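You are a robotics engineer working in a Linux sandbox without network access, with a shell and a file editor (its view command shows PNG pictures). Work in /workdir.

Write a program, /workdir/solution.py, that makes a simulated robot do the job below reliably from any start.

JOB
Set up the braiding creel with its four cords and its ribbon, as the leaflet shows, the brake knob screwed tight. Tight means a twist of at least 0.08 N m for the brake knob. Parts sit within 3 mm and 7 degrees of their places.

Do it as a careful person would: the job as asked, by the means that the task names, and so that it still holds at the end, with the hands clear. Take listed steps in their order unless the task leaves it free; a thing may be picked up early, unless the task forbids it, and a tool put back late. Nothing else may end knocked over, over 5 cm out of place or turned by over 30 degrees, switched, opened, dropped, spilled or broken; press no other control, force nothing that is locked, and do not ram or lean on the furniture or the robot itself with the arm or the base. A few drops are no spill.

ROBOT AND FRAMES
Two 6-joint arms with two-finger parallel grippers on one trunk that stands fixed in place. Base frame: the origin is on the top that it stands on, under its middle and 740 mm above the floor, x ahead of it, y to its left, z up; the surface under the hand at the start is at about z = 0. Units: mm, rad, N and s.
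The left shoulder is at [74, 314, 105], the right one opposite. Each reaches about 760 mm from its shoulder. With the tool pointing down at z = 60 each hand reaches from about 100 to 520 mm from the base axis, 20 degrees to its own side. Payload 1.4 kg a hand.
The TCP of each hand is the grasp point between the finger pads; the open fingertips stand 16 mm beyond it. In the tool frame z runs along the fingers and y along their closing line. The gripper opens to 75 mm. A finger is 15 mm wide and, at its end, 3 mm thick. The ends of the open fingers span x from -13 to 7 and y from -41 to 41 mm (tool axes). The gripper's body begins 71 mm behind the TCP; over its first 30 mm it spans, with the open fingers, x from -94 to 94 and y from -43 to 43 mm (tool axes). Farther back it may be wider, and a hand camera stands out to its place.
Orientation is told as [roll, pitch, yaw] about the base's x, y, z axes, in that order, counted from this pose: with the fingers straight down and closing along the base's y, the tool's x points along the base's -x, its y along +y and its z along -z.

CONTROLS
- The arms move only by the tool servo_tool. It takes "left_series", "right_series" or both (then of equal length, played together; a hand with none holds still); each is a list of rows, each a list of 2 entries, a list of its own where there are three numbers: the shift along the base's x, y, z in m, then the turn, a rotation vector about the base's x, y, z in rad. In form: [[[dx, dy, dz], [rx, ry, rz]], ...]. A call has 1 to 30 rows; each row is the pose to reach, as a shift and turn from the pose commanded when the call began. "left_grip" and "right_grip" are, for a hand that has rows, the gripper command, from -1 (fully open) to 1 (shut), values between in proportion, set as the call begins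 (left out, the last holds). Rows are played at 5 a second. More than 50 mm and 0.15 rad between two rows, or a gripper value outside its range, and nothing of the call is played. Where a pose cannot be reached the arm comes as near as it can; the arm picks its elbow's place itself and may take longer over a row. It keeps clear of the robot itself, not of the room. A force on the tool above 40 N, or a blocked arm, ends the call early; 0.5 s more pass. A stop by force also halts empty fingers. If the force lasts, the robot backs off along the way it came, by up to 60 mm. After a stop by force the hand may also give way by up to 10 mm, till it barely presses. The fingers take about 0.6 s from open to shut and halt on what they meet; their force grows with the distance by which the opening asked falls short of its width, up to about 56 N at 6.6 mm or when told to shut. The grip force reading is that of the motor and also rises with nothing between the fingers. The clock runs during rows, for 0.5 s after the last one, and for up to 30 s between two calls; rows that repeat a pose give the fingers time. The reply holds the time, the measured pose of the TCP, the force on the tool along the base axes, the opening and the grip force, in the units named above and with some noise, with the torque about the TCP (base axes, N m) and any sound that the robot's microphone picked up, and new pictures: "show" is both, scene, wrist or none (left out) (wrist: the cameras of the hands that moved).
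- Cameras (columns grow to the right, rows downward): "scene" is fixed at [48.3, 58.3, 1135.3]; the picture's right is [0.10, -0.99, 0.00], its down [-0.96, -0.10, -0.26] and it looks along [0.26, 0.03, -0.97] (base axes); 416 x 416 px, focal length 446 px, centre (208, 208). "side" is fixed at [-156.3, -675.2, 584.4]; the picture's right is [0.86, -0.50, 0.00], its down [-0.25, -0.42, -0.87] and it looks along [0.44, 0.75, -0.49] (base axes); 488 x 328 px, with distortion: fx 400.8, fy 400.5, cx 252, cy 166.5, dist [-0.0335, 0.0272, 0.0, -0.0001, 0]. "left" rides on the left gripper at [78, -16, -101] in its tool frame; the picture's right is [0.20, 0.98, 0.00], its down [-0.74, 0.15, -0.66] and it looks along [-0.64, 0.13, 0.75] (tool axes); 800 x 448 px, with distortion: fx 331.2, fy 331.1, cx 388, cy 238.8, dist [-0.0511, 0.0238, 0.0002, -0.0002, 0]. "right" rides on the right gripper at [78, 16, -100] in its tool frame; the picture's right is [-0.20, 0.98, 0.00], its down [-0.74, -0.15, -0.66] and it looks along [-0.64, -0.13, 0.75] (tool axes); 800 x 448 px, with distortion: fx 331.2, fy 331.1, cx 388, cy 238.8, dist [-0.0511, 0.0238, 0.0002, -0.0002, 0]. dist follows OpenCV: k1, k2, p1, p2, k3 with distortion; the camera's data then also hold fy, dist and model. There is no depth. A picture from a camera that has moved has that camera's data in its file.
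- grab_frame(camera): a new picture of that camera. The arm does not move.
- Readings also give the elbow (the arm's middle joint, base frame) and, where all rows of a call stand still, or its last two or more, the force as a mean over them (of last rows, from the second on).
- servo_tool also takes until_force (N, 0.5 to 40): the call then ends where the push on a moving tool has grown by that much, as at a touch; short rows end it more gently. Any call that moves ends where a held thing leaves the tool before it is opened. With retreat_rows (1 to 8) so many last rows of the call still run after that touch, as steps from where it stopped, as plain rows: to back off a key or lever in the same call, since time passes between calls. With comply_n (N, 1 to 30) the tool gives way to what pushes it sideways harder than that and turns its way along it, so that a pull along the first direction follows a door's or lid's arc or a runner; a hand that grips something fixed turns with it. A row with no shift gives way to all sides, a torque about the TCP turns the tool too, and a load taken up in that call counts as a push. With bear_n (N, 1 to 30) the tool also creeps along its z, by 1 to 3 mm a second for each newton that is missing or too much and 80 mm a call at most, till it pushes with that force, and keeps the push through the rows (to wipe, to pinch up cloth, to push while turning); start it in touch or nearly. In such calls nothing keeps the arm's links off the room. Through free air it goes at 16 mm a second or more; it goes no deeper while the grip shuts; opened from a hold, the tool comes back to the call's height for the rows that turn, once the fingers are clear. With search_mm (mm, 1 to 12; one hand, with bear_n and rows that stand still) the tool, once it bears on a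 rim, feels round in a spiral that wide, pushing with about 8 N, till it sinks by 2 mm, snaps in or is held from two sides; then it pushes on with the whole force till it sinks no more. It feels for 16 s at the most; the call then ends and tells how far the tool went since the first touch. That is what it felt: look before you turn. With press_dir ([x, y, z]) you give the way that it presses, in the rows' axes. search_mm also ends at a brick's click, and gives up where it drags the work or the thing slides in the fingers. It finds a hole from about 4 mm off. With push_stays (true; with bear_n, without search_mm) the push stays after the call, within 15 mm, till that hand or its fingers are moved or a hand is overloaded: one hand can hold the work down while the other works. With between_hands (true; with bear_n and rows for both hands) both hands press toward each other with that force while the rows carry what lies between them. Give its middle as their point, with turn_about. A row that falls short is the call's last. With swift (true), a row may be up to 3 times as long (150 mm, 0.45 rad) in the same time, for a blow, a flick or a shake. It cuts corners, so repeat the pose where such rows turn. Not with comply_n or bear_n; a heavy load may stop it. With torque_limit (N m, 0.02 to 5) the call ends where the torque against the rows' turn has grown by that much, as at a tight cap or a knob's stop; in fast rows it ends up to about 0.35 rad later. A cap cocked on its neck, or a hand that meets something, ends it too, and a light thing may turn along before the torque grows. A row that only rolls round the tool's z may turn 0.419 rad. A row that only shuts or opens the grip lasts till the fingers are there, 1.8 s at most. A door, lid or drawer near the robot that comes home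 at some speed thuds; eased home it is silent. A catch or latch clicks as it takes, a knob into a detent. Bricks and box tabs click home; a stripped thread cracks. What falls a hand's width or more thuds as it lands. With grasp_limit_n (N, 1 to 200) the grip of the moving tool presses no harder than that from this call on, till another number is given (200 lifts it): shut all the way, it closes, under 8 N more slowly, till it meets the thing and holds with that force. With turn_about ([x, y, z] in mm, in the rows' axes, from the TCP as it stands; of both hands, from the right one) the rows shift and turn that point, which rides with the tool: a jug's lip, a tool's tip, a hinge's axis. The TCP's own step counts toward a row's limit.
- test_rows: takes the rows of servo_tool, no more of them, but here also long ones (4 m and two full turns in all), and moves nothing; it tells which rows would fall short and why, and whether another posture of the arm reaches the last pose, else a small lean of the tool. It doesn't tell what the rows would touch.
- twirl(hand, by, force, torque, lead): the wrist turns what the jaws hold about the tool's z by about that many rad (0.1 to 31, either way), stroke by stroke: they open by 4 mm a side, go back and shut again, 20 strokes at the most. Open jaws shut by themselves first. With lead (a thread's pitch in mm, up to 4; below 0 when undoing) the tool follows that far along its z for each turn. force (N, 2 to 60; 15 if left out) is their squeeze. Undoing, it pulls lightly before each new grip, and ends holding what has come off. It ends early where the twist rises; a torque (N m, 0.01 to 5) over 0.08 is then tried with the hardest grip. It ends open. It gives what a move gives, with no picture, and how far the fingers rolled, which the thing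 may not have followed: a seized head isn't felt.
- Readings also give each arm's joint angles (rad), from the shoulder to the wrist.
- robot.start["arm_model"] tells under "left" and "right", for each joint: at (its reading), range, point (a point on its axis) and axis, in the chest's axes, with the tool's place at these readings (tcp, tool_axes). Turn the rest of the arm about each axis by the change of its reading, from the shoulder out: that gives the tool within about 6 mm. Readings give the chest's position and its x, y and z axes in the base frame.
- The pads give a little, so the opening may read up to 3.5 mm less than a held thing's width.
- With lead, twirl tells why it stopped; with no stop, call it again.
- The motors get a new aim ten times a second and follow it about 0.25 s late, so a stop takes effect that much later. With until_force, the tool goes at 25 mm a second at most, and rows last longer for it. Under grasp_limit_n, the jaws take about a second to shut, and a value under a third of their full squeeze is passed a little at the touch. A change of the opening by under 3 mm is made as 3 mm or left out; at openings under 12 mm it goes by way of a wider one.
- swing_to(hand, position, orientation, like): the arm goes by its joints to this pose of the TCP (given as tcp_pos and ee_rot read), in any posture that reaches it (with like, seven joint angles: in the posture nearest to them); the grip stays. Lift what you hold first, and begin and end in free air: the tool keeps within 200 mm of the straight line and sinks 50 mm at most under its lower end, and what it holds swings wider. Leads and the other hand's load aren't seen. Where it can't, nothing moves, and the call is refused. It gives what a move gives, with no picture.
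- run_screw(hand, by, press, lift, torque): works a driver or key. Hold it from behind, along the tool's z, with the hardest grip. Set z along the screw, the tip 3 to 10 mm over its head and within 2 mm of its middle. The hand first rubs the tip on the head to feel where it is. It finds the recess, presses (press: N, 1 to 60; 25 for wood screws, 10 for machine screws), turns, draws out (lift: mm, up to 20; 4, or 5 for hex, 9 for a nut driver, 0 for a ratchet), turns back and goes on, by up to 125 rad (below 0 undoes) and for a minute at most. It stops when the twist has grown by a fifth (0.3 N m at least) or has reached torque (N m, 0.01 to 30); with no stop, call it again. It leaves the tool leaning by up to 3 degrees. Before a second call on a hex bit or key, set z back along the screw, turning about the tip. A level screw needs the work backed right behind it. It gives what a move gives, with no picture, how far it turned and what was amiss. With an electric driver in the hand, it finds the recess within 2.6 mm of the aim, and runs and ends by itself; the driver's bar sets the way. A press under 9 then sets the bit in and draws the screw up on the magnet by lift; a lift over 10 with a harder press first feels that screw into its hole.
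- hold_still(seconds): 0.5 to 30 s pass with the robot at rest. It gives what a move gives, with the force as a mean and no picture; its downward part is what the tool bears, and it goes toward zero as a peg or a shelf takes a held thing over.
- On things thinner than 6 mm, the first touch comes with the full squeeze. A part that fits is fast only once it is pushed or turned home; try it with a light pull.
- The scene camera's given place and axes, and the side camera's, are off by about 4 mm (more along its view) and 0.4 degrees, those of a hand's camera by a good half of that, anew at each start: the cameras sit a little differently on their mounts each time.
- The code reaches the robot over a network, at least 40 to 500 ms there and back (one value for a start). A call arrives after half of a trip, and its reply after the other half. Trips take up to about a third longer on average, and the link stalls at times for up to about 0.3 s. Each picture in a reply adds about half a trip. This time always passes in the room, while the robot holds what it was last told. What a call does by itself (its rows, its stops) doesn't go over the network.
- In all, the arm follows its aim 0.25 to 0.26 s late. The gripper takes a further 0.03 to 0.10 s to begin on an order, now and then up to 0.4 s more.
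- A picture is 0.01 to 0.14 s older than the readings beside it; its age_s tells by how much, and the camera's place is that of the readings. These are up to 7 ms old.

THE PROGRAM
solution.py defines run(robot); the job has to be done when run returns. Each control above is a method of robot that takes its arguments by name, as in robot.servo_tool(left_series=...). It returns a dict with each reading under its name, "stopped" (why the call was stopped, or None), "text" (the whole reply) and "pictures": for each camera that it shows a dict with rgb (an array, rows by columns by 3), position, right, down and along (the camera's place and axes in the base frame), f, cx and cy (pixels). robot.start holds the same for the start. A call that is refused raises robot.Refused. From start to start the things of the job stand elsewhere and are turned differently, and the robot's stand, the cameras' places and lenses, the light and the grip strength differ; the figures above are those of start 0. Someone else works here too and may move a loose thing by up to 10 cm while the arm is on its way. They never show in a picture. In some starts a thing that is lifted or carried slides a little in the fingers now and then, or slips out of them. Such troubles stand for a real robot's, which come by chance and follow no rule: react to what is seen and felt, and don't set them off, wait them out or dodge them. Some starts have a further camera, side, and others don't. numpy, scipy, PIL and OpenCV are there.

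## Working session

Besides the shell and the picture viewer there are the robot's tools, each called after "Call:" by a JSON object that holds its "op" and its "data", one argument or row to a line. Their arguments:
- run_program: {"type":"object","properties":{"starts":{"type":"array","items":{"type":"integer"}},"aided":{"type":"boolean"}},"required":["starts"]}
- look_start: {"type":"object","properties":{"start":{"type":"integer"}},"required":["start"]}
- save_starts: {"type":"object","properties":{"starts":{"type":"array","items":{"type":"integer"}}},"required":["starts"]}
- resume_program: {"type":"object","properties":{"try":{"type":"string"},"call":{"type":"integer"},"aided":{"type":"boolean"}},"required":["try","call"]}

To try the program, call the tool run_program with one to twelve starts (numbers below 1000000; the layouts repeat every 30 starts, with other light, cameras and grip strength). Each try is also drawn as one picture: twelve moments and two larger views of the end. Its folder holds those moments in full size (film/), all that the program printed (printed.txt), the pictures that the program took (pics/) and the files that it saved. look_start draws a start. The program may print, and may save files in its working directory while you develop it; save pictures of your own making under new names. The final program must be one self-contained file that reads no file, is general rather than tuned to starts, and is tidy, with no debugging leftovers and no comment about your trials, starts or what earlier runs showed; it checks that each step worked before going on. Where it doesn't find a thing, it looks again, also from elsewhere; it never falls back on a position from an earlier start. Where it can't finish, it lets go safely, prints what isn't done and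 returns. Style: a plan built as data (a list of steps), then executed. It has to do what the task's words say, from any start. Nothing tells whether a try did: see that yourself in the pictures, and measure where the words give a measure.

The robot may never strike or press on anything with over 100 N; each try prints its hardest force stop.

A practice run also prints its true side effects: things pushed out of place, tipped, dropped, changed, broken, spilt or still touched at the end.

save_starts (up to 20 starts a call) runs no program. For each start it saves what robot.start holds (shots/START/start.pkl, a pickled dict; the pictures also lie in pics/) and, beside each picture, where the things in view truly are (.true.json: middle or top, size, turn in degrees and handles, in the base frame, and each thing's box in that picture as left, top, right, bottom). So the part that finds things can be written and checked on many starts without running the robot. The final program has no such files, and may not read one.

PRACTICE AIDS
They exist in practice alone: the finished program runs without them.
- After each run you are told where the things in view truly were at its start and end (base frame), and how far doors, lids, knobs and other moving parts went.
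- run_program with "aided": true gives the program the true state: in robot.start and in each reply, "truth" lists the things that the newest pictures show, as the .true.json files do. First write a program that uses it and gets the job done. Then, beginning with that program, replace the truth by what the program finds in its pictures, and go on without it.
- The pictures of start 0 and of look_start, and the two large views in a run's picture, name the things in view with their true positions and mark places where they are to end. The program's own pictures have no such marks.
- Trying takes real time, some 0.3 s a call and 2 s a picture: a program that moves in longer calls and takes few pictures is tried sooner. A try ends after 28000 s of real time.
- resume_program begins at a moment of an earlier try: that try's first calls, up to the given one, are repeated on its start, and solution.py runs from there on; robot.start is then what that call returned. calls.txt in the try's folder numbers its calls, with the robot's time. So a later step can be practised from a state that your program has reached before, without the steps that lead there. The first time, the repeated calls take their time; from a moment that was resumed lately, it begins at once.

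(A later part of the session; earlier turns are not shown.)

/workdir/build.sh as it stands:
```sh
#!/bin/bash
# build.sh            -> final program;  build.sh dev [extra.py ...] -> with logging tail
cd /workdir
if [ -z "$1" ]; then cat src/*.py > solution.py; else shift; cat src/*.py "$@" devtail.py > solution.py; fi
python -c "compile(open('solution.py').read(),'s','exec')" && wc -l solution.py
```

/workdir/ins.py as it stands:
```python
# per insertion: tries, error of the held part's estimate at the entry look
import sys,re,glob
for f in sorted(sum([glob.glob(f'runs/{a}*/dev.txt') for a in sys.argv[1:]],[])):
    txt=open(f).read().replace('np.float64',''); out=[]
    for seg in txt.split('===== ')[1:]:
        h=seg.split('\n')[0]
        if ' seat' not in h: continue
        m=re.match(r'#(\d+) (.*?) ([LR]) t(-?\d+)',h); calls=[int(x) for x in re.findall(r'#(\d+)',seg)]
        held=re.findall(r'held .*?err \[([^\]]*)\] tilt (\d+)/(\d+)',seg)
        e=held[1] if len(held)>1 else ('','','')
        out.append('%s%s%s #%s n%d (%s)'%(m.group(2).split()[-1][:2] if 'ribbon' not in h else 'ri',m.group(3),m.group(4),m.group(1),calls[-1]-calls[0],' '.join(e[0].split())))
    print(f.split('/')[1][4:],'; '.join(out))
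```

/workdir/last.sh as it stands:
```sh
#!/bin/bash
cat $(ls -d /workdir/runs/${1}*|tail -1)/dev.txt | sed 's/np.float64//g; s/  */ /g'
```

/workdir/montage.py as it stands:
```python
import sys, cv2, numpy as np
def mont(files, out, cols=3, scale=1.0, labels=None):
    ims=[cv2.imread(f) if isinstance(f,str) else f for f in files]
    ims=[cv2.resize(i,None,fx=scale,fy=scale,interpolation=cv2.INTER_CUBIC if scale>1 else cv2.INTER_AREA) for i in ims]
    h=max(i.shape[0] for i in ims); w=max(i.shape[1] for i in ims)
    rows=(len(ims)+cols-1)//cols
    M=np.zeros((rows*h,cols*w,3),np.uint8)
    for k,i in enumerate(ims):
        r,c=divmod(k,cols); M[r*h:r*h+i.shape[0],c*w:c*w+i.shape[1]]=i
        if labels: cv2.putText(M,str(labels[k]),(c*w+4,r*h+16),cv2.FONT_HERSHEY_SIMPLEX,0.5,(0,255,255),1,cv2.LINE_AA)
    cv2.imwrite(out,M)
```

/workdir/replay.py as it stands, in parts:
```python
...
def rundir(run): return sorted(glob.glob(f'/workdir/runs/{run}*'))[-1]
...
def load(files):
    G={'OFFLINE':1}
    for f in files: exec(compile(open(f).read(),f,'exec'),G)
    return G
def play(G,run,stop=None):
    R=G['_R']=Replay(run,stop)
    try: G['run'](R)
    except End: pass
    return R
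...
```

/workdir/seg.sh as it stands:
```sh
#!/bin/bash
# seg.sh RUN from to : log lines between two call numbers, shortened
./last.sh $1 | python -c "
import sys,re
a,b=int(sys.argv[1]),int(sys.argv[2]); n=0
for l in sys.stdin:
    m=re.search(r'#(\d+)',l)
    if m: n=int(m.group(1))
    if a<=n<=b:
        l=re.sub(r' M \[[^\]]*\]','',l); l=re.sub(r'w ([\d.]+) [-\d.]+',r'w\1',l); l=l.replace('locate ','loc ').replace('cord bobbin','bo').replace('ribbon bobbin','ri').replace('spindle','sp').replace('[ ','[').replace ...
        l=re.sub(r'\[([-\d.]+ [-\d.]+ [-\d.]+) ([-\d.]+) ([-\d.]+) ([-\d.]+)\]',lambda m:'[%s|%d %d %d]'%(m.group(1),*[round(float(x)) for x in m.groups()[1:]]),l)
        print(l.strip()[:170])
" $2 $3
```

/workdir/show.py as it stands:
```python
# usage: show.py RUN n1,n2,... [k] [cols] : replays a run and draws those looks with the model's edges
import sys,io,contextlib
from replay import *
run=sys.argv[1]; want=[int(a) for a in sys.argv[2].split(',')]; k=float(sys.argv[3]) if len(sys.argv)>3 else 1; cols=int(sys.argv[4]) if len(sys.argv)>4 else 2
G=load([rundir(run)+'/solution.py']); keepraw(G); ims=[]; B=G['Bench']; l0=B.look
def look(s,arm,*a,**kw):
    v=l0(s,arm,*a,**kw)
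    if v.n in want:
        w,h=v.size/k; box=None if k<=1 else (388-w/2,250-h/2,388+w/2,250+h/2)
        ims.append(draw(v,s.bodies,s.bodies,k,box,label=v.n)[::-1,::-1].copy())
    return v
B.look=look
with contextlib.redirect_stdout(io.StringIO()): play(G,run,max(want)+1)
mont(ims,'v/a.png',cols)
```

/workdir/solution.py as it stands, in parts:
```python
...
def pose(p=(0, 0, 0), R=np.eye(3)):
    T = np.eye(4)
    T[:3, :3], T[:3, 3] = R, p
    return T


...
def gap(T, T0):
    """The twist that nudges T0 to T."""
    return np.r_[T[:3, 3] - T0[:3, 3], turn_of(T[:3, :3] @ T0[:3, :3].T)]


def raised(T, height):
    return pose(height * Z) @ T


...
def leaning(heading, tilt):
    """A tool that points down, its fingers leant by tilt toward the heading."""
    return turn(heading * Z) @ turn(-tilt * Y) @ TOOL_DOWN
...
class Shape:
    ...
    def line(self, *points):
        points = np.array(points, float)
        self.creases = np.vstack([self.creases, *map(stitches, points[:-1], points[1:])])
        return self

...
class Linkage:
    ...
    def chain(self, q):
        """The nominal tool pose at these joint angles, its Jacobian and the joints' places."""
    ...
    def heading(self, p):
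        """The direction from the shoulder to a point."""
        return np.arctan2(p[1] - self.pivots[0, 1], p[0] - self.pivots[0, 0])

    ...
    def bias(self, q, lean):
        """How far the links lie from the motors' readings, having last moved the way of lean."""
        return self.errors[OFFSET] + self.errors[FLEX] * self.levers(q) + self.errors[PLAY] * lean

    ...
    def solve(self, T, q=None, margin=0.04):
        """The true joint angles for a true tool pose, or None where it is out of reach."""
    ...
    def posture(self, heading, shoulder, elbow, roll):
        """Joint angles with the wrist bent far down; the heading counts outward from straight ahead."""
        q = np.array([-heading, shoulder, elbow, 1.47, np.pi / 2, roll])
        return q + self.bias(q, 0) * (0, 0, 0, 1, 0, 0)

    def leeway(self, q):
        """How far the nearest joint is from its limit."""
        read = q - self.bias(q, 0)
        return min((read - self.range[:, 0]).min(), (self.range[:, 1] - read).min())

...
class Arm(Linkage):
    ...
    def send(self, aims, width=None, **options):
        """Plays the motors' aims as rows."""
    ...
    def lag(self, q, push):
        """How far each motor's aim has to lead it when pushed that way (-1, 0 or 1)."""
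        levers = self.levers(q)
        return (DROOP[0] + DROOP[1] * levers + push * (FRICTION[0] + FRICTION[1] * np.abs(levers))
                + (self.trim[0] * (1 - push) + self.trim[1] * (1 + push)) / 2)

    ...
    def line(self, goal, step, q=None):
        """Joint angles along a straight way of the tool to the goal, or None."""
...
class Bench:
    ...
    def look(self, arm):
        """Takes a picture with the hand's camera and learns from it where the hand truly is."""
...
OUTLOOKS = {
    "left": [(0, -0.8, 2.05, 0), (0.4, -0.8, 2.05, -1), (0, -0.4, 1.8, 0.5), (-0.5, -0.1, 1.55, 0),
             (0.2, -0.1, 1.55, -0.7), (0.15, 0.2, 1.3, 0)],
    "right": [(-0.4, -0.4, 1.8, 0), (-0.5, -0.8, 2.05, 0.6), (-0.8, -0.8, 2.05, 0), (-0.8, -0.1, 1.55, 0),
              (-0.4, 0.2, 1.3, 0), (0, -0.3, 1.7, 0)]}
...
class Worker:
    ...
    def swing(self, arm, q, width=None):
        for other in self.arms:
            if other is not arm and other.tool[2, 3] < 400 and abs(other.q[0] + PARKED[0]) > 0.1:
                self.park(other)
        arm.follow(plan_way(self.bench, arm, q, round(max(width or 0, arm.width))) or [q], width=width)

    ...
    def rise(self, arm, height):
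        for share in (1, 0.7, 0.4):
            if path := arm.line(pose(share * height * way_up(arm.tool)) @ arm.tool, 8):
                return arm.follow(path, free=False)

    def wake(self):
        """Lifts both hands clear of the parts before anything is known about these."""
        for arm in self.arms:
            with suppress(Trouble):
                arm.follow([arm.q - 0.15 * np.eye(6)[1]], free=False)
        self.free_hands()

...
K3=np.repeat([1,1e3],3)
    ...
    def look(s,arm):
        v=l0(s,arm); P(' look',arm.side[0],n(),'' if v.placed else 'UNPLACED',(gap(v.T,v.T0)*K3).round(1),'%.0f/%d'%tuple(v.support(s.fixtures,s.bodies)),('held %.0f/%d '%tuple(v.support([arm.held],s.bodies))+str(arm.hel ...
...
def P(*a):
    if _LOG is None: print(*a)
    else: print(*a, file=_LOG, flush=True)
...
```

```bash
cd /workdir; python ins.py 028; ./last.sh 028_start39 | grep -E "===== " | cut -c1-120
```

```text
start35 riR32 #39 n25 (-1.6 -1.1 -0.1); diL8 #79 n27 (1. 0.3 -2.1); knL8 #121 n105 (-0.2 0.3 0.1); spL16 #226 n26 (-0.1 0.3 -0.8); spL16 #252 n20 (1.3 -0.7 -1.6); spL8 #272 n19 (0.4 -1.8 -0.9); spL24 #291 n26 (-0.4 -0.2 0.2); boL24 #317 n25 (0.9 -0.9 -0.9); boL16 #342 n25 (0.4 -0.6 -0.7); boL8 #367 n25 (0.3 -1. 0.1); boL24 #392 n30 (-0.3 -0.4 0.1); coR24 #422 n32 (-1.3 -0.2 0.2)
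start37 riR32 #39 n3 (); riR32 #78 n9 (); riR32 #132 n12 (); riR32 #189 n25 (-2. -1.3 0.3); diL8 #231 n25 (0.3 -0. -1.7); knL8 #272 n96 (-0.2 -0.1 -0.7); spL16 #368 n23 (0.7 -0.6 -0.1); spL8 #391 n22 (-0.1 -0.2 -0.4); spL8 #413 n22 (0.3 -1.4 -0.4); spL-60 #450 n79 (-0.9 -0.2 0.3); boL16 #529 n27 (1.1 -1.6 0.1); boL16 #556 n28 (1.6 -0.7 -0.9); boL8 #584 n22 (-0.1 -0.8 0.1); boL24 #606 n29 (-0.1 -0.6 -0.1); coL32 #635 n33 (-0.5 0.4 -0.6)
start39 riL32 #39 n23 (-1.7 0.4 0.1); diL8 #81 n26 (1.1 -0.1 -1.5); knL8 #123 n102 (-0.3 0.3 0.1); spL24 #225 n22 (0.1 -0.3 -1.4); spL16 #247 n25 (0.4 -0.4 -0.5); spL8 #272 n25 (-0.2 -1. 1.1); spL-68 #297 n53 (-1.1 -0.8 2.1); boL24 #350 n24 (0.9 -0.2 -0.7); boL16 #374 n66 (0.2 -0.2 0.); boL8 #440 n27 (-0.3 -0.7 -0.1); boL8 #467 n25 (-0.3 -1. 0.3); coR16 #492 n137 (-1.8 0.2 1.2)
start43 riR32 #46 n26 (-2. -0.3 -0.4); diL8 #88 n30 (1.1 -0.4 -2.); knL8 #136 n111 (-0.6 0.4 0.5); spL24 #247 n26 (0.6 -1.5 -1.); spL16 #273 n20 (-1. -1.2 0.4); spR32 #293 n25 (0. 1. -1.5)
start47 riL32 #39 n27 (1.3 -0.3 -1.5); diL8 #82 n25 (0.4 -0.1 -1.); knL8 #125 n98 (-0.1 -0.1 0.); spL8 #223 n25 (0.9 -1.9 -0.6); spL8 #248 n24 (-0.3 -1. -0.6); spL16 #272 n25 (0.6 -1. 0.); spL16 #297 n26 (0.2 -1.5 0.1); boL16 #323 n25 (0.7 -1.6 0.1); boL8 #348 n29 (1. -1.5 -0.6); boL8 #377 n10 (); boL8 #423 n29 (0.9 -1.2 0.7); boL-60 #452 n26 (1.3 -0.9 -0.4); coL32 #478 n79 (1. -0.4 1.4)
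start52 riR42 #45 n12 (); riR42 #106 n128 (-5.4 -0.1 0.1); diL8 #250 n26 (0.5 0.5 -1.8); knL8 #295 n104 (-0.7 -0.2 -0.5); knL8 #442 n17 (); knL8 #502 n18 (); spL16 #520 n24 (0.9 -0.5 0.1); spL8 #544 n26 (0.5 -0.2 -0.9); spL16 #570 n25 (-0.1 -1.3 0.)
===== survey #39 38s leaflet [183. -52. -0.]
===== #39 ribbon bobbin L t32 p56 r26/-2 c1.3 [ -95 -337 9]>[ 0 15 73] seat 2s
===== #62 brake disc R t8 p38 r6/7 c3.6 [ 127 -308 9]>[ -5 -160 9] 2s
===== #81 brake disc L t8 p38 r2/-2 c0.7 [ -4 -160 9]>[ 0 15 91] seat 1s
===== #107 brake knob R t0 p32 r2/-2 c3.7 [ 55 -447 9]>[ -65 -160 9] 1s
===== #123 brake knob L t8 p32 r8/-2 c0.7 [ -66 -159 9]>[ 0 15 102] seat 0s
===== #225 spindle L t24 p10 r-2/-20 c0.4 [ 67 288 9]>[112 -12 17] seat 2s
===== #247 spindle L t16 p10 r2/5 c0.2 [ 73 331 9]>[66 40 17] seat 1s
===== #272 spindle L t8 p10 r4/-1 c0.0 [ 31 104 9]>[-66 40 17] seat 0s
===== #297 spindle L t-68 p10 r103/-50 c4.3 [109 118 13]>[-112 -12 17] seat 4s
===== #350 cord bobbin L t24 p44 r2/-20 c0.4 [-118 147 9]>[112 -12 43] seat 3s
===== #374 cord bobbin L t16 p44 r2/6 c0.2 [138 285 9]>[66 40 43] seat 1s
===== #440 cord bobbin L t8 p44 r2/-1 c0.0 [-59 300 9]>[-66 40 43] seat 0s
===== #467 cord bobbin L t8 p44 r2/-3 c0.0 [-45 140 9]>[-112 -12 43] seat 0s
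===== #492 comb R t16 p8 r-84/50 c0.9 [ 70 -334 9]>[ 0 -52 33] seat 0s
```

```bash
cd /workdir; ./seg.sh 028_start39 492 560 | cut -c1-135
```

```text
look l #492 [-0. 0.2 -0.4|0 0 -3] 478/513
===== #492 comb R t16 p8 r-84/50 c0.9 [70 -334 9]>[0 -52 33] seat 0s
look r #496 [-0.5 -1.9 -0.8|7 -8 -2] 254/278
loc comb 0.72 [-0.2 -2.8 0.2|0 4 5] [70.2 -337. 9.5] err [-0. -2. 0.5] tilt 0/0
#497 miss [-1.9 -0.5 0.5|-2 0 1] F [-1.4 0.4 0.6] w24.3
look r #498 [-0.3 0.3 0.2|0 0 0] 189/221
loc comb 0.71 [-0.2 -2.9 0.1|0 4 7] [70.2 -337.2 9.4] err [0. -2.1 0.4] tilt 0/0
#499 miss [-0.6 -0.8 0.9|0 2 -3] F [-0.1 -0.1 0.2] w24.3
#500 grip F [-0.6 0.1 1.9] w7.6
look r #501 [-0. 0.4 0.1|0 0 1] 226/244
loc comb 0.71 [0.1 -2.8 0.2|0 2 -4] [70.4 -337.1 9.5] err [0.2 -2. 0.5] tilt 0/1
look r #504 [-0.1 -1.7 0.5|0 0 0] 385/471 held 100/116 [1.1 -53.7 60.5]err [-0.8 -0.7 0.5] tilt 0/0
loc comb 0.85 [-0.1 0.4 0.5|4 -1 4] [1. -53.3 61.1] err [-1. -0.4 1.1] tilt 0/0
loc comb 0.84 [-0.3 0.4 -0.2|4 -1 3] [0.9 -53.3 60.3] err [-1.1 -0.5 0.3] tilt 0/0
loc comb 0.90 [0.4 1.5 2.6|-1 -38 26] [1.5 -52.2 63.1] err [-1.5 0.8 3.1] tilt 0/2
#505 miss [-0. -2.1 -1.1|-2 5 0] F [0.6 -0.4 -0.3] w7.6 [-0.2 -54.2 53.7]
#506 miss [0.1 -1.8 1.8|-2 5 -2] F [0.6 -0.7 -0.5] w7.6 [-0.1 -53.9 51.6]
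look r #507 [0.4 -0.6 -0.2|-1 2 -1] 362/442 held 101/112 [0. -54.9 51.2]err [-1.8 0.2 1.2] tilt 0/0
loc comb 0.86 [-0.1 0.4 0.6|4 -2 3] [0. -54.9 51.3] err [-1.8 0.2 1.3] tilt 0/0
loc comb 0.81 [-0.6 0.5 0.8|4 -1 4] [-0.5 -54.8 51.5] err [-2.3 0.3 1.5] tilt 0/0
loc comb 0.89 [0.6 1.4 2.2|0 -35 24] [0.7 -53.9 52.8] err [-2. 1.4 2.8] tilt 0/2
#508 miss [0.8 -1.6 -0.9|-1 4 -2] F [1.4 -0.3 1.3] w7.6 [0.6 -53.8 49.]
#509 miss [0.6 -1.2 -0.7|-2 1 -6] F [-0.7 -2.0 -0.4] w7.6 [0.5 -53.5 49.3]
#510 miss [0.9 -0.7 -0.|1 -1 -6] F [-1.4 -2.0 -1.0] w7.6 [0.9 -52.8 50.]
#511 miss [0.2 -0.7 6.8|1 -5 -2] F [0.8 1.9 3.2] w7.6 [0.4 -52.7 45.]
look r #512 [0.1 -0.3 0.6|0 1 0] 346/420 held 81/88 [0.4 -53.1 45.3]err [-1.7 -0.1 0.3] tilt 1/0
loc comb 0.86 [-1.5 0.5 -0.3|2 -10 3] [-1.1 -52.5 46.7] err [-3.5 0.4 1.7] tilt 1/1
#514 miss [-0.7 1.2 0.4|1 -3 4] F [-2.0 -3.0 -1.5] w7.6 [-0.6 -50.6 55.5]
#515 miss [-1.6 0.9 -0.8|0 3 3] F [2.0 2.2 0.9] w7.6 [-1.7 -51. 49.1]
look r #516 [-0.8 0.2 -0.1|-1 0 3] 345/437 held 103/117 [-2.3 -50.4 48.9]err [-3.2 0.6 1.9] tilt 0/0
loc comb 0.87 [0.2 -0.2 -1.2|0 -1 -2] [-2. -50.6 47.7] err [-3. 0.4 0.7] tilt 0/0
loc comb 0.87 [0.4 -0.2 -1.4|0 -1 -2] [-1.9 -50.7 47.5] err [-2.8 0.4 0.5] tilt 0/0
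loc comb 0.91 [2.8 0.1 0.9|-5 -43 9] [0.5 -50.3 49.8] err [-1.6 0.8 2.7] tilt 0/2
#517 miss [-1.2 0.9 -0.3|0 0 7] F [-2.1 -2.8 -0.5] w7.6 [-1.3 -50.8 49.7]
#518 miss [-1.1 0.8 0.6|1 -1 -2] F [-0.9 -0.1 -2.0] w7.6 [-1.1 -51.2 50.6]
#519 miss [-1. 1.1 0.3|0 -2 -2] F [-2.6 -2.0 -1.3] w7.6 [-1. -51. 50.3]
#520 miss [-1. 0.8 6.9|4 -5 2] F [1.4 1.2 2.7] w7.6 [-0.8 -50.9 45.1]
look r #521 [-0. -0.2 0.3|1 0 0] 347/425 held 85/94 [-0.7 -51.1 45.4]err [-2.8 -0.2 0.4] tilt 1/0
loc comb 0.86 [0.2 0.3 -0.2|0 -8 5] [-0.5 -50.8 46.8] err [-2.9 0.1 1.8] tilt 1/1
#523 miss [-1.8 1.1 1.|4 -1 5] F [-1.1 -2.4 -1.1] w7.6 [-1.8 -50.6 56.]
#524 miss [-2.1 -0.3 -1.1|-6 3 6] F [-0.1 -0.4 1.6] w7.6 [-2.2 -52.3 48.8]
look r #525 [-0.4 -0. -0.|0 -1 1] 352/426 held 109/119 [-2.4 -52.3 48.8]err [-3.3 -0.2 1.8] tilt 0/0
loc comb 0.85 [0.3 -0.1 -1.3|1 -2 -1] [-2. -52.5 47.5] err [-3. -0.3 0.5] tilt 0/0
loc comb 0.85 [0.5 -0.2 -1.5|1 -1 -1] [-1.8 -52.5 47.3] err [-2.8 -0.4 0.3] tilt 0/0
loc comb 0.85 [0.4 -0.3 -0.7|1 -9 -4] [-2. -52.6 48.] err [-3.2 -0.5 1.] tilt 0/1
#526 miss [-0.9 1.4 2.|4 1 2] F [-2.0 -3.7 -1.7] w7.6 [-0.9 -50.5 52.]
#527 miss [-1.1 0.8 1.9|1 2 1] F [0.9 1.0 -0.1] w7.6 [-1.2 -51.1 51.8]
#528 miss [-0.7 0.4 1.9|-1 -1 4] F [-0.1 1.5 0.5] w7.6 [-0.7 -51.5 51.9]
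#529 miss [-0.9 0.3 8.1|4 -4 2] F [-0.1 2.9 3.6] w7.6 [-0.7 -51.5 46.2]
#531 miss [-0.5 0.6 1.3|2 -3 6] F [-2.0 -2.2 -0.8] w7.6 [1. -51.2 56.4]
#532 miss [0.1 1. 2.1|1 -1 2] F [0.6 1.8 0.5] w7.6 [1.5 -50.9 52.1]
#533 miss [0.1 1.1 2.1|1 -1 2] F [0.8 2.0 -0.5] w7.6 [1.5 -50.8 52.1]
#534 miss [0.1 1. 2.1|1 -1 2] F [1.7 1.4 0.6] w7.6 [1.5 -50.9 52.1]
#535 miss [-1.2 -0.6 -2.9|-7 4 2] F [1.9 2.5 1.1] w7.6 [0.1 -52.8 46.9]
#536 miss [-1.3 -0.4 6.7|7 -6 1] F [0.4 1.7 3.2] w7.6 [0.4 -52.1 44.9]
#538 miss [0.1 0.6 1.2|6 -5 1] F [-1.2 -1.6 -0.9] w7.6 [-1.1 -52.4 56.3]
#539 miss [-0.2 -0.2 1.1|0 -3 3] F [-0.3 0.2 0.7] w7.6 [-1.5 -53.3 51.2]
#540 miss [0.1 1.1 6.6|14 -8 -2] F [0.5 3.1 3.2] w7.6 [-1. -51.7 44.9]
#542 miss [-0.5 -1.7 1.2|4 -1 -3] F [-1.8 -2.3 -1.4] w7.6 [-0.3 -51.5 56.2]
#543 miss [-0.5 -1.8 0.7|1 1 -1] F [0.2 -1.8 0.8] w7.6 [-0.4 -51.6 50.7]
#544 miss [-0.4 -1.7 0.1|-1 3 -2] F [-1.7 -1.8 -1.2] w7.6 [-0.3 -51.6 50.]
#545 miss [0.2 -1. 0.7|-1 1 -2] F [-1.4 -1.5 -1.0] w7.6 [0.4 -50.9 50.6]
#546 miss [-0.1 -1. 0.6|0 4 -1] F [-0.9 -1.8 -0.5] w7.6 [-0.1 -50.9 50.4]
#547 miss [0.1 -0.9 5.5|-3 -7 -2] F [0.3 1.8 3.0] w7.6 [0.5 -50.9 43.8]
#549 miss [-2.6 1. -0.7|-5 -1 5] F [-1.4 -1.4 -1.0] w7.6 [-1.1 -52.9 54.3]
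#550 miss [-1.9 0.7 -0.4|-2 4 6] F [1.9 1.5 1.3] w7.6 [-0.5 -53.1 49.4]
#551 miss [-1. 1.1 -1.5|-1 2 2] F [0.7 0.6 -0.6] w7.6 [0.4 -52.8 48.4]
#552 miss [-1. 0.9 -1.4|-1 2 4] F [1.5 3.6 0.5] w7.6 [0.4 -52.9 48.5]
#553 miss [-1. 0.5 1.7|-1 0 2] F [-1.4 0.1 -1.1] w7.6 [0.5 -53.4 51.7]
#554 miss [-0.6 1.7 5.1|11 -7 3] F [0.9 1.1 2.4] w7.6 [1.1 -51.8 43.3]
#556 miss [0.9 -0.8 -0.2|0 -1 -1] F [-1.9 -2.6 -1.9] w7.6 [-1.7 -52.4 54.8]
#557 miss [0.9 -1.2 0.|-1 4 -4] F [2.9 1.3 0.0] w7.6 [-1.9 -52.9 49.9]
#558 miss [0.8 -1.1 -3.|-3 4 -5] F [0.9 0.8 0.2] w7.6 [-2. -52.9 46.9]
#559 miss [0.6 -0.9 -2.8|-3 4 -4] F [0.8 0.6 -0.6] w7.6 [-2.1 -52.6 47.]
#560 miss [0.5 -0.8 -2.7|-3 4 -4] F [0.1 0.5 0.2] w7.6 [-2.2 -52.5 47.2]
```

```bash
cd /workdir; timeout 550 python show.py 028_start39 498,501,507,512 2 2
```

```text
(no output)
```

View /workdir/v/a.png

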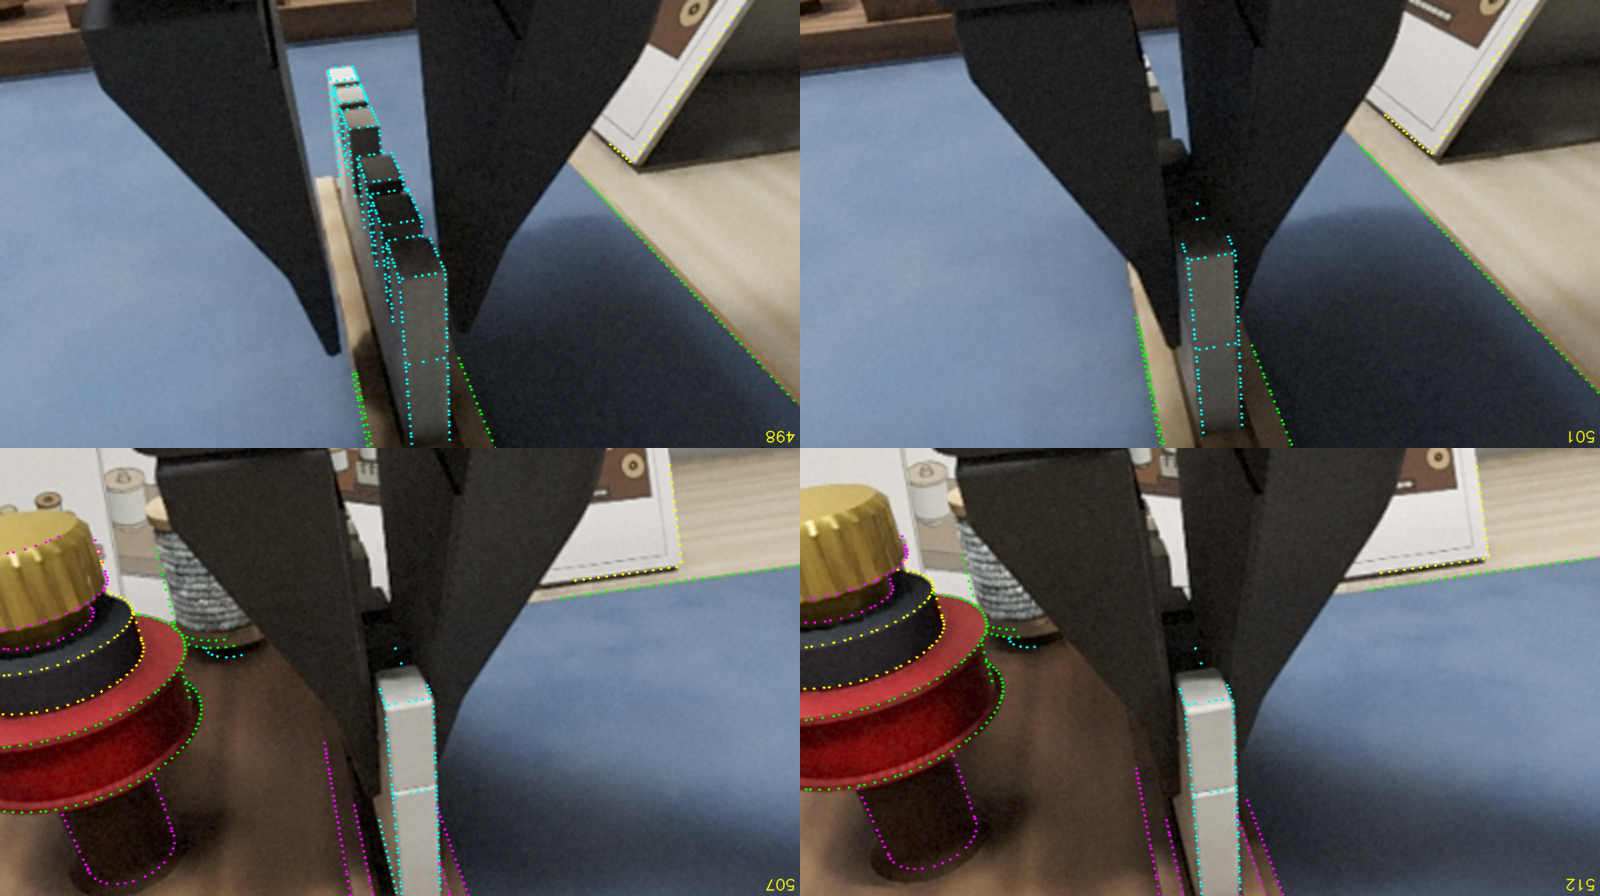

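```bash
cd /workdir; ./seg.sh 028_start37 39 43 | grep -v found| cut -c1-150;  ./seg.sh 028_start37 78 96 | grep -v "found\|leads"| cut -c1-150; ./seg.sh 028_start37 132 146 | grep -v "found\|leads"| cut -c1-150; ./last.sh 028_start37 | grep "found ribbon"; ./seg.sh 028_start47 468 476 | cut -c1-170; ./last.sh 028_start47 | grep "out of reach" | cut -c1-420
```

```text
look l #39 [-0.1 0.6 -0.2|0 -4 2] 130/135
leads sp 3 0.78[52 281 18] t96 0.77[52 281 19] t97 0.77[52 281 19] t97 0.44[52 279 19] t84 0.30[49 304 19] t97
===== survey #39 34s leaflet [178. -60. -0.]
===== #39 ri R t32 p56 r-51/-2 c1.5 [-73 -476 9]>[0 15 73] seat 2s
look r #42 [1.3 -1.7 -1.5|1 0 2] 289/383
loc ri 0.18 [-8. -1.6 1.2|0 1 0] [-81.3 -477.9 10.4] err [41.7 -40.9 1.4] tilt 0/0
===== TROUBLE #42 the ri is not where it was
#43 grip F [0.7 -0.8 0.6] w72.0
look l #78 [0.2 0.1 0.3|-3 0 -1] 200/209
===== survey #78 31s leaflet [178. -60. -0.]
===== #78 ri R t32 p56 r75/-2 c1.8 [-122 -436 9]>[0 15 73] seat 2s
look r #81 [1.6 -3. -3.3|0 4 -4] 158/191
loc ri 0.74 [3.2 0. -0.3|-2 2 -2] [-119.3 -436.2 8.9] err [3.7 0.8 -0.1] tilt 0/0
#82 miss [-0.4 -0.7 -0.4|-9 3 -6] F [-0.7 -0.1 -2.5] w72.0
#83 miss [-1. -0.2 1.2|-4 4 -4] F [0.9 0.7 1.1] w72.0
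look r #84 [-4.4 -1.3 0.2|4 -1 3] 140/150
loc ri 0.85 [-0.5 0.3 -0.1|7 2 1] [-123. -436. 9.1] err [0. 1. 0.1] tilt 0/0
#85 miss [0.1 -0.6 -0.|-2 -2 -4] F [0.1 1.4 -0.1] w72.0
#86 grip F [-0.9 0.3 4.3] w54.5
look r #87 [-0.3 -0.7 0.2|1 1 2] 161/174
loc ri 0.87 [-1.6 0.6 0.5|8 4 2] [-124.1 -435.6 9.7] err [-1.1 2.3 0.7] tilt 0/0
===== TROUBLE #88 the right arm cannot reach there
#89 grip F [-0.4 -0.3 -1.6] w54.4 [-124.9 -435.5 34.2]
look r #92 [0.1 -0.4 -0.8|1 1 -1] 152/161 held 107/151 [-122.3 -436.4 28.8]err [-1.3 1.6 0.8] tilt 1/0
loc ri 0.74 [-0.5 0.8 0.3|7 5 0] [-122.8 -435.6 29.1] err [-1.8 2.3 1.1] tilt 1/1
loc ri 0.84 [-1.1 1.7 0.6|9 5 0] [-123.4 -434.7 29.4] err [-2.3 3.2 1.4] tilt 1/1
loc ri 0.82 [-1.5 2.5 0.9|14 10 -4] [-123.8 -433.9 29.7] err [-2.7 3.9 1.7] tilt 1/1
#93 miss [-0.4 1.3 3.5|0 4 4] F [-1.8 -0.3 6.7] w54.4 [-123. -435. 10.6]
#94 grip F [-2.5 0.3 5.0] w71.3 [-123. -435.6 9.4]
look r #96 [0.9 -0.4 -2.2|-2 4 -3] 181/191
loc ri 0.84 [1.5 -3.1 -0.2|2 1 2] [-121. -439.4 9.] err [0. 0.6 -0.] tilt 0/0
look l #132 [0.1 0.3 -0.1|-3 -1 0] 192/200
===== survey #132 31s leaflet [178. -60. 0.]
===== #132 ri R t32 p56 r58/-2 c1.6 [-121 -439 9]>[0 15 73] seat 2s
look r #135 [0.3 0.1 -2.4|0 0 -1] 190/199
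loc ri 0.77 [-0.1 0.3 -0.1|-1 -1 -1] [-121.1 -438.7 9.2] err [-0.1 1.3 0.2] tilt 0/0
#136 miss [-1.2 -1.4 0.1|-5 1 1] F [-1.3 0.3 -0.5] w72.0
#137 miss [0.8 0.3 1.9|2 -1 0] F [-0.2 0.3 0.5] w72.0
look r #138 [-0.3 -0.7 -0.2|0 0 0] 177/195
loc ri 0.86 [-0.5 0.7 -0.1|5 4 2] [-121.5 -438.2 9.2] err [-0.4 1.8 0.2] tilt 0/0
#139 miss [1. 0.7 0.7|2 -1 -1] F [0.0 0.3 0.7] w72.0
#140 miss [1.1 0.7 0.8|1 -5 1] F [0.9 0.0 0.2] w72.0
#141 miss [-1.5 -1.1 -0.1|-4 8 -2] F [0.2 0.4 0.5] w72.0
#142 miss [-0.8 -0.2 -0.2|-1 2 2] F [0.5 -0.3 0.5] w72.0
#143 grip F [0.4 0.9 0.2] w55.1
look r #144 [-0.3 -0.6 -0.5|-2 4 1] 173/190
loc ri 0.86 [-1.5 1.1 0.4|6 4 2] [-122.5 -437.8 9.7] err [-1.5 2.1 0.7] tilt 0/0
===== TROUBLE #145 the right arm cannot reach there
#146 grip F [0.1 0.1 -0.9] w55.1 [-122.6 -437.8 34.6]
 found ribbon bobbin [ -73.3 -476.4 9.2] True err [-0.3 0.6 0.2] tilt 0/0
 found ribbon bobbin [-122.5 -436.3 9.2] True err [0.5 0.7 0.2] tilt 0/0
 found ribbon bobbin [-121. -438.9 9.3] True err [0. 1.1 0.3] tilt 0/0
 found ribbon bobbin [-116.4 -441.4 9.2] True err [-0.4 0.6 0.2] tilt 0/0
#468 miss [0.6 -0.1 0.8|3 -2 0] F [0.2 -0.2 0.0] w42.5 [-111.4 -12. 104.9]
#469 miss [0.5 0.9 0.8|1 -2 -2] F [0.3 0.0 1.2] w42.5 [-111.4 -11.1 92.8]
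#470 miss [0.2 0.6 1.2|0 -3 2] F [0.0 0.4 0.5] w42.5 [-111.7 -11.4 83.1]
#471 miss [0. -0.2 1.2|1 -2 0] F [0.8 0.0 0.6] w42.5 [-111.9 -12.1 73.1]
#472 miss [0.3 0.5 2.2|-1 -1 -2] F [0.2 -0.1 1.9] w42.5 [-111.7 -11.5 63.9]
#473 servo_tool: left hand out of reach approached as far as the arm can: row 4 (row 4: the arm would meet the robot's body; short by 4.0 mm and 0.0 rad) None
#473 miss [-0.1 -0.9 5.|0 -3 1] F [0.5 0.1 0.6] w42.5 [-112. -12.9 56.7]
#474 servo_tool: left hand out of reach approached as far as the arm can: row 3 (row 3: the arm would meet the robot's body; short by 6.0 mm and 0.0 rad) None
#474 miss [0.1 0.1 13.2|-4 -2 3] F [0.3 0.7 0.8] w42.5 [-111.8 -12. 54.8]
#475 miss [-0.3 0.1 11.6|13 -4 2] F [0.3 0.0 -0.8] w42.5 [-112. -11.4 66.4]
#476 grip F [-0.1 -1.1 -1.0] w59.5 [-112.5 -11.2 67.4]
 #473 servo_tool: left hand out of reach, approached as far as the arm can: row 4 (row 4: the arm would meet the robot's body; short by 4.0 mm and 0.0 rad) None
 #474 servo_tool: left hand out of reach, approached as far as the arm can: row 3 (row 3: the arm would meet the robot's body; short by 6.0 mm and 0.0 rad) None
```

```bash
cd /workdir; cat > e10.py <<'E'
def main(robot):
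    w=Worker(robot); w.wake(); b=w.bench; rng=np.random.default_rng(1); K3=np.repeat([1,1e3],3)
    def follow(self,path,gain,least):
        before, aims = self.tool, []
        last, run = self.q, np.zeros(6)
        for q in path:
            step = np.where(np.abs(q - last) > 0.001, q - last, 0)
            run, last = np.where(run * step < 0, 0, run) + step, last + step
            self.lean = np.where(run, np.sign(run), self.lean)
            aims.append(q - self.bias(q, self.lean) + self.lag(q, np.sign(run)))
        self.send(aims + aims[-1:])
        surprise = self.aim - self.read - self.lag(last, np.sign(run))
        for j in np.flatnonzero(np.abs(run) > least):
            self.trim[int(run[j] > 0), j] += gain * np.clip(surprise[j], -0.008, 0.008)
    L,R=w.arms
    for arm,p,tilt in ((L,(112,-12,190),24),(L,(-66,40,170),8),(L,(-112,-12,160),-40),(R,(0,-80,175),24)):
        for q in OUTLOOKS[arm.side][:3]:
            w.swing(arm,arm.posture(*q),75); b.look(arm)
        T0=pose(p,leaning(arm.heading(np.array(p)),np.radians(tilt)))
        if arm.solve(raised(T0,15)) is None:
            T0=pose(p,leaning(arm.heading(np.array(p)),np.radians(tilt if tilt>0 else 16))) 
        if arm.solve(raised(T0,15)) is None: T0=raised(pose(p,leaning(arm.heading(np.array(p)),np.radians(36))),0)
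        try: w.travel(arm,raised(T0,15),30)
        except Trouble as t: P('skip',p,t); continue
        trim0=arm.trim.copy()
        for strat in 'ABCD':
            arm.trim=trim0.copy(); out=[]
            for k in range(9):
                T=pose((*rng.uniform(-3,3,2),0))@T0; at=lambda h:raised(T,h); n0=len(robot.log); ms=[]
                def go(h,step,gain,least=0.001):
                    follow(arm,arm.line(at(h),step),gain,least); ms.append(gap(arm.tool,at(h))[:3])
                w.rise(arm,6)
                if strat=='A':
                    go(8,4,0); go(3,3,.25,.015)
                    for _ in range(3):
                        if np.linalg.norm(ms[-1]*(1,1,.6))>.8: go(3,30,.25,.015)
                    go(0,3,0)
                elif strat=='B':
                    go(9,4,0); go(6,4,.8); go(3,4,.8); go(0,4,.8)
                elif strat=='C':
                    go(9,4,0); go(6,4,.5); go(4,4,.5); go(2,4,.5); go(0,4,.5)
                else:
                    go(8,4,0); go(3,3,.7)
                    for _ in range(4):
                        if np.linalg.norm(ms[-1]*(1,1,.3))>.6: go(3,30,.7)
                    go(0,3,0)
                go(-4,3,0)
                out.append([np.hypot(*m[:2]) for m in (ms[1],ms[-3],ms[-2],ms[-1])]+[abs(ms[-2][2]),len(robot.log)-n0])
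                P('   ',strat,' '.join(str(m.round(1)) for m in ms))
            P('RES',arm.side,p,strat,np.sqrt(np.mean(np.square(out),axis=0)).round(2),np.max(out,axis=0).round(1))
        w.rise(arm,30)
E
./build.sh dev e10.py
cat > t37.py <<'E'
import sys,io,contextlib
from replay import *
run='028_start37'
G=load([rundir(run)+'/solution.py']); W=G['Worker']; t0=W.travel
def travel(s,arm,T,width=None):
    if arm.held and G['_R'].i>80:
        for d in (0,-3,-6,-10):
            h=arm.heading(T[:3,3]); q=arm.solve(G['pose']((d*np.cos(h),d*np.sin(h),0))@T,margin=-1)
            print(G['_R'].i,d,None if q is None else (q.round(2),arm.leeway(q).round(2),np.linalg.norm(np.diff(arm.chain(q)[2][[1,3]],axis=0)).round(1)),file=sys.stderr)
        print(arm.range.T,np.linalg.norm(np.diff(arm.pivots,axis=0),axis=1),file=sys.stderr)
    t0(s,arm,T,width)
W.travel=travel
with contextlib.redirect_stdout(io.StringIO()): play(G,run,93)
E
(timeout 500 python t37.py > v/t37.txt 2>&1 &)
```

```text
1801 solution.py
```

Call:
{"op": "run_program", "data": {
  "starts": [0,32],
  "aided": true
}}

```text
start 0: the program ran to its end; ended at 1187 s after 1011 calls; force stops 0; side effects: none; picture: runs/029_start0/film.png
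truly, at the start (base frame, mm): creel base middle [390.0, 160.0, 61.0], turned 0.0 degrees; creel spindle middle [448.0, 512.0, 51.0], turned -178.0 degrees; cord bobbin middle [518.0, 498.0, 34.0], turned 35.0 degrees; creel spindle middle [513.0, 261.0, 51.0], turned 5.0 degrees; cord bobbin middle [319.0, 451.0, 34.0], turned 63.0 degrees; creel spindle middle [531.0, 390.0, 51.0], turned 6.0 degrees; cord bobbin middle [252.0, 353.0, 34.0], turned -113.0 degrees; creel spindle middle [500.0, 300.0, 52.0], turned -90.0 degrees; cord bobbin middle [352.0, 329.0, 34.0], turned -115.0 degrees; ribbon bobbin middle [377.0, -237.0, 18.0], turned 137.0 degrees; brake disc middle [343.0, -316.0, 15.0], turned -96.0 degrees; guide comb middle [460.0, -175.0, 36.0], turned -90.0 degrees; brake knob middle [526.0, -189.0, 20.0], turned 92.0 degrees; napkin middle [325.0, 663.0, 19.0], its own corners [[330.0, 776.0, 1.0], [367.0, 684.0, 1.0], [285.0, 569.0, 1.0], [240.0, 722.0, 1.0]], 33% lying open; blue work board middle [390.0, 100.0, 13.0], turned -90.0 degrees
truly, at the end (base frame, mm): creel base middle [390.0, 160.0, 61.0], turned 0.0 degrees; creel spindle middle [448.0, 512.0, 51.0], turned -178.0 degrees; cord bobbin middle [518.0, 498.0, 34.0], turned 35.0 degrees; creel spindle middle [513.0, 261.0, 51.0], turned 5.0 degrees; cord bobbin middle [319.0, 451.0, 34.0], turned 63.0 degrees; creel spindle middle [531.0, 390.0, 51.0], turned 6.0 degrees; cord bobbin middle [252.0, 353.0, 34.0], turned -113.0 degrees; creel spindle middle [500.0, 300.0, 52.0], turned -90.0 degrees; cord bobbin middle [352.0, 329.0, 34.0], turned -115.0 degrees; ribbon bobbin middle [377.0, -237.0, 18.0], turned 137.0 degrees; brake disc middle [343.0, -316.0, 15.0], turned -96.0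 degrees; guide comb middle [460.0, -175.0, 36.0], turned -90.0 degrees; brake knob middle [526.0, -189.0, 20.0], turned 92.0 degrees; blue work board middle [390.0, 100.0, 13.0], turned -90.0 degrees; leaflet middle [674.0, 98.0, 133.0], turned -90.0 degrees; napkin middle [325.0, 663.0, 19.0], its own corners [[330.0, 776.0, 1.0], [367.0, 684.0, 1.0], [285.0, 569.0, 1.0], [240.0, 722.0, 1.0]], 33% lying open

start 32: the program ran to its end; ended at 1357 s after 987 calls; force stops 0; side effects: none; picture: runs/029_start32/film.png
truly, at the start (base frame, mm): creel base middle [340.0, 160.0, 61.0], turned 0.0 degrees; creel spindle middle [380.0, 360.0, 52.0], turned -90.0 degrees; cord bobbin middle [486.0, 447.0, 34.0], turned 88.0 degrees; creel spindle middle [427.0, 267.0, 51.0], turned 160.0 degrees; cord bobbin middle [262.0, 453.0, 34.0], turned 43.0 degrees; creel spindle middle [482.0, 358.0, 51.0], turned -170.0 degrees; cord bobbin middle [300.0, 385.0, 34.0], turned -90.0 degrees; creel spindle middle [384.0, 261.0, 51.0], turned -16.0 degrees; cord bobbin middle [267.0, 321.0, 34.0], turned -100.0 degrees; ribbon bobbin middle [252.0, -155.0, 18.0], turned 77.0 degrees; brake disc middle [456.0, -263.0, 15.0], turned 85.0 degrees; guide comb middle [410.0, -175.0, 36.0], turned -90.0 degrees; brake knob middle [359.0, -135.0, 20.0], turned -34.0 degrees; napkin middle [275.0, 663.0, 19.0], its own corners [[280.0, 776.0, 1.0], [317.0, 684.0, 1.0], [235.0, 569.0, 1.0], [190.0, 722.0, 1.0]], 33% lying open; blue work board middle [340.0, 100.0, 13.0], turned -90.0 degrees; leaflet middle [622.0, 87.0, 133.0], turned -91.0 degrees
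truly, at the end (base frame, mm): creel base middle [340.0, 160.0, 61.0], turned 0.0 degrees; creel spindle middle [380.0, 360.0, 52.0], turned -90.0 degrees; cord bobbin middle [486.0, 447.0, 34.0], turned 88.0 degrees; creel spindle middle [427.0, 267.0, 51.0], turned 160.0 degrees; cord bobbin middle [262.0, 453.0, 34.0], turned 43.0 degrees; creel spindle middle [482.0, 358.0, 51.0], turned -170.0 degrees; cord bobbin middle [300.0, 385.0, 34.0], turned -90.0 degrees; creel spindle middle [384.0, 261.0, 51.0], turned -16.0 degrees; cord bobbin middle [267.0, 321.0, 34.0], turned -100.0 degrees; ribbon bobbin middle [252.0, -155.0, 18.0], turned 77.0 degrees; brake disc middle [456.0, -263.0, 15.0], turned 85.0 degrees; guide comb middle [410.0, -175.0, 36.0], turned -90.0 degrees; brake knob middle [359.0, -135.0, 20.0], turned -34.0 degrees; blue work board middle [340.0, 100.0, 13.0], turned -90.0 degrees; leaflet middle [622.0, 87.0, 133.0], turned -91.0 degrees; napkin middle [275.0, 663.0, 19.0], its own corners [[280.0, 776.0, 1.0], [317.0, 684.0, 1.0], [235.0, 569.0, 1.0], [190.0, 722.0, 1.0]], 33% lying open
```

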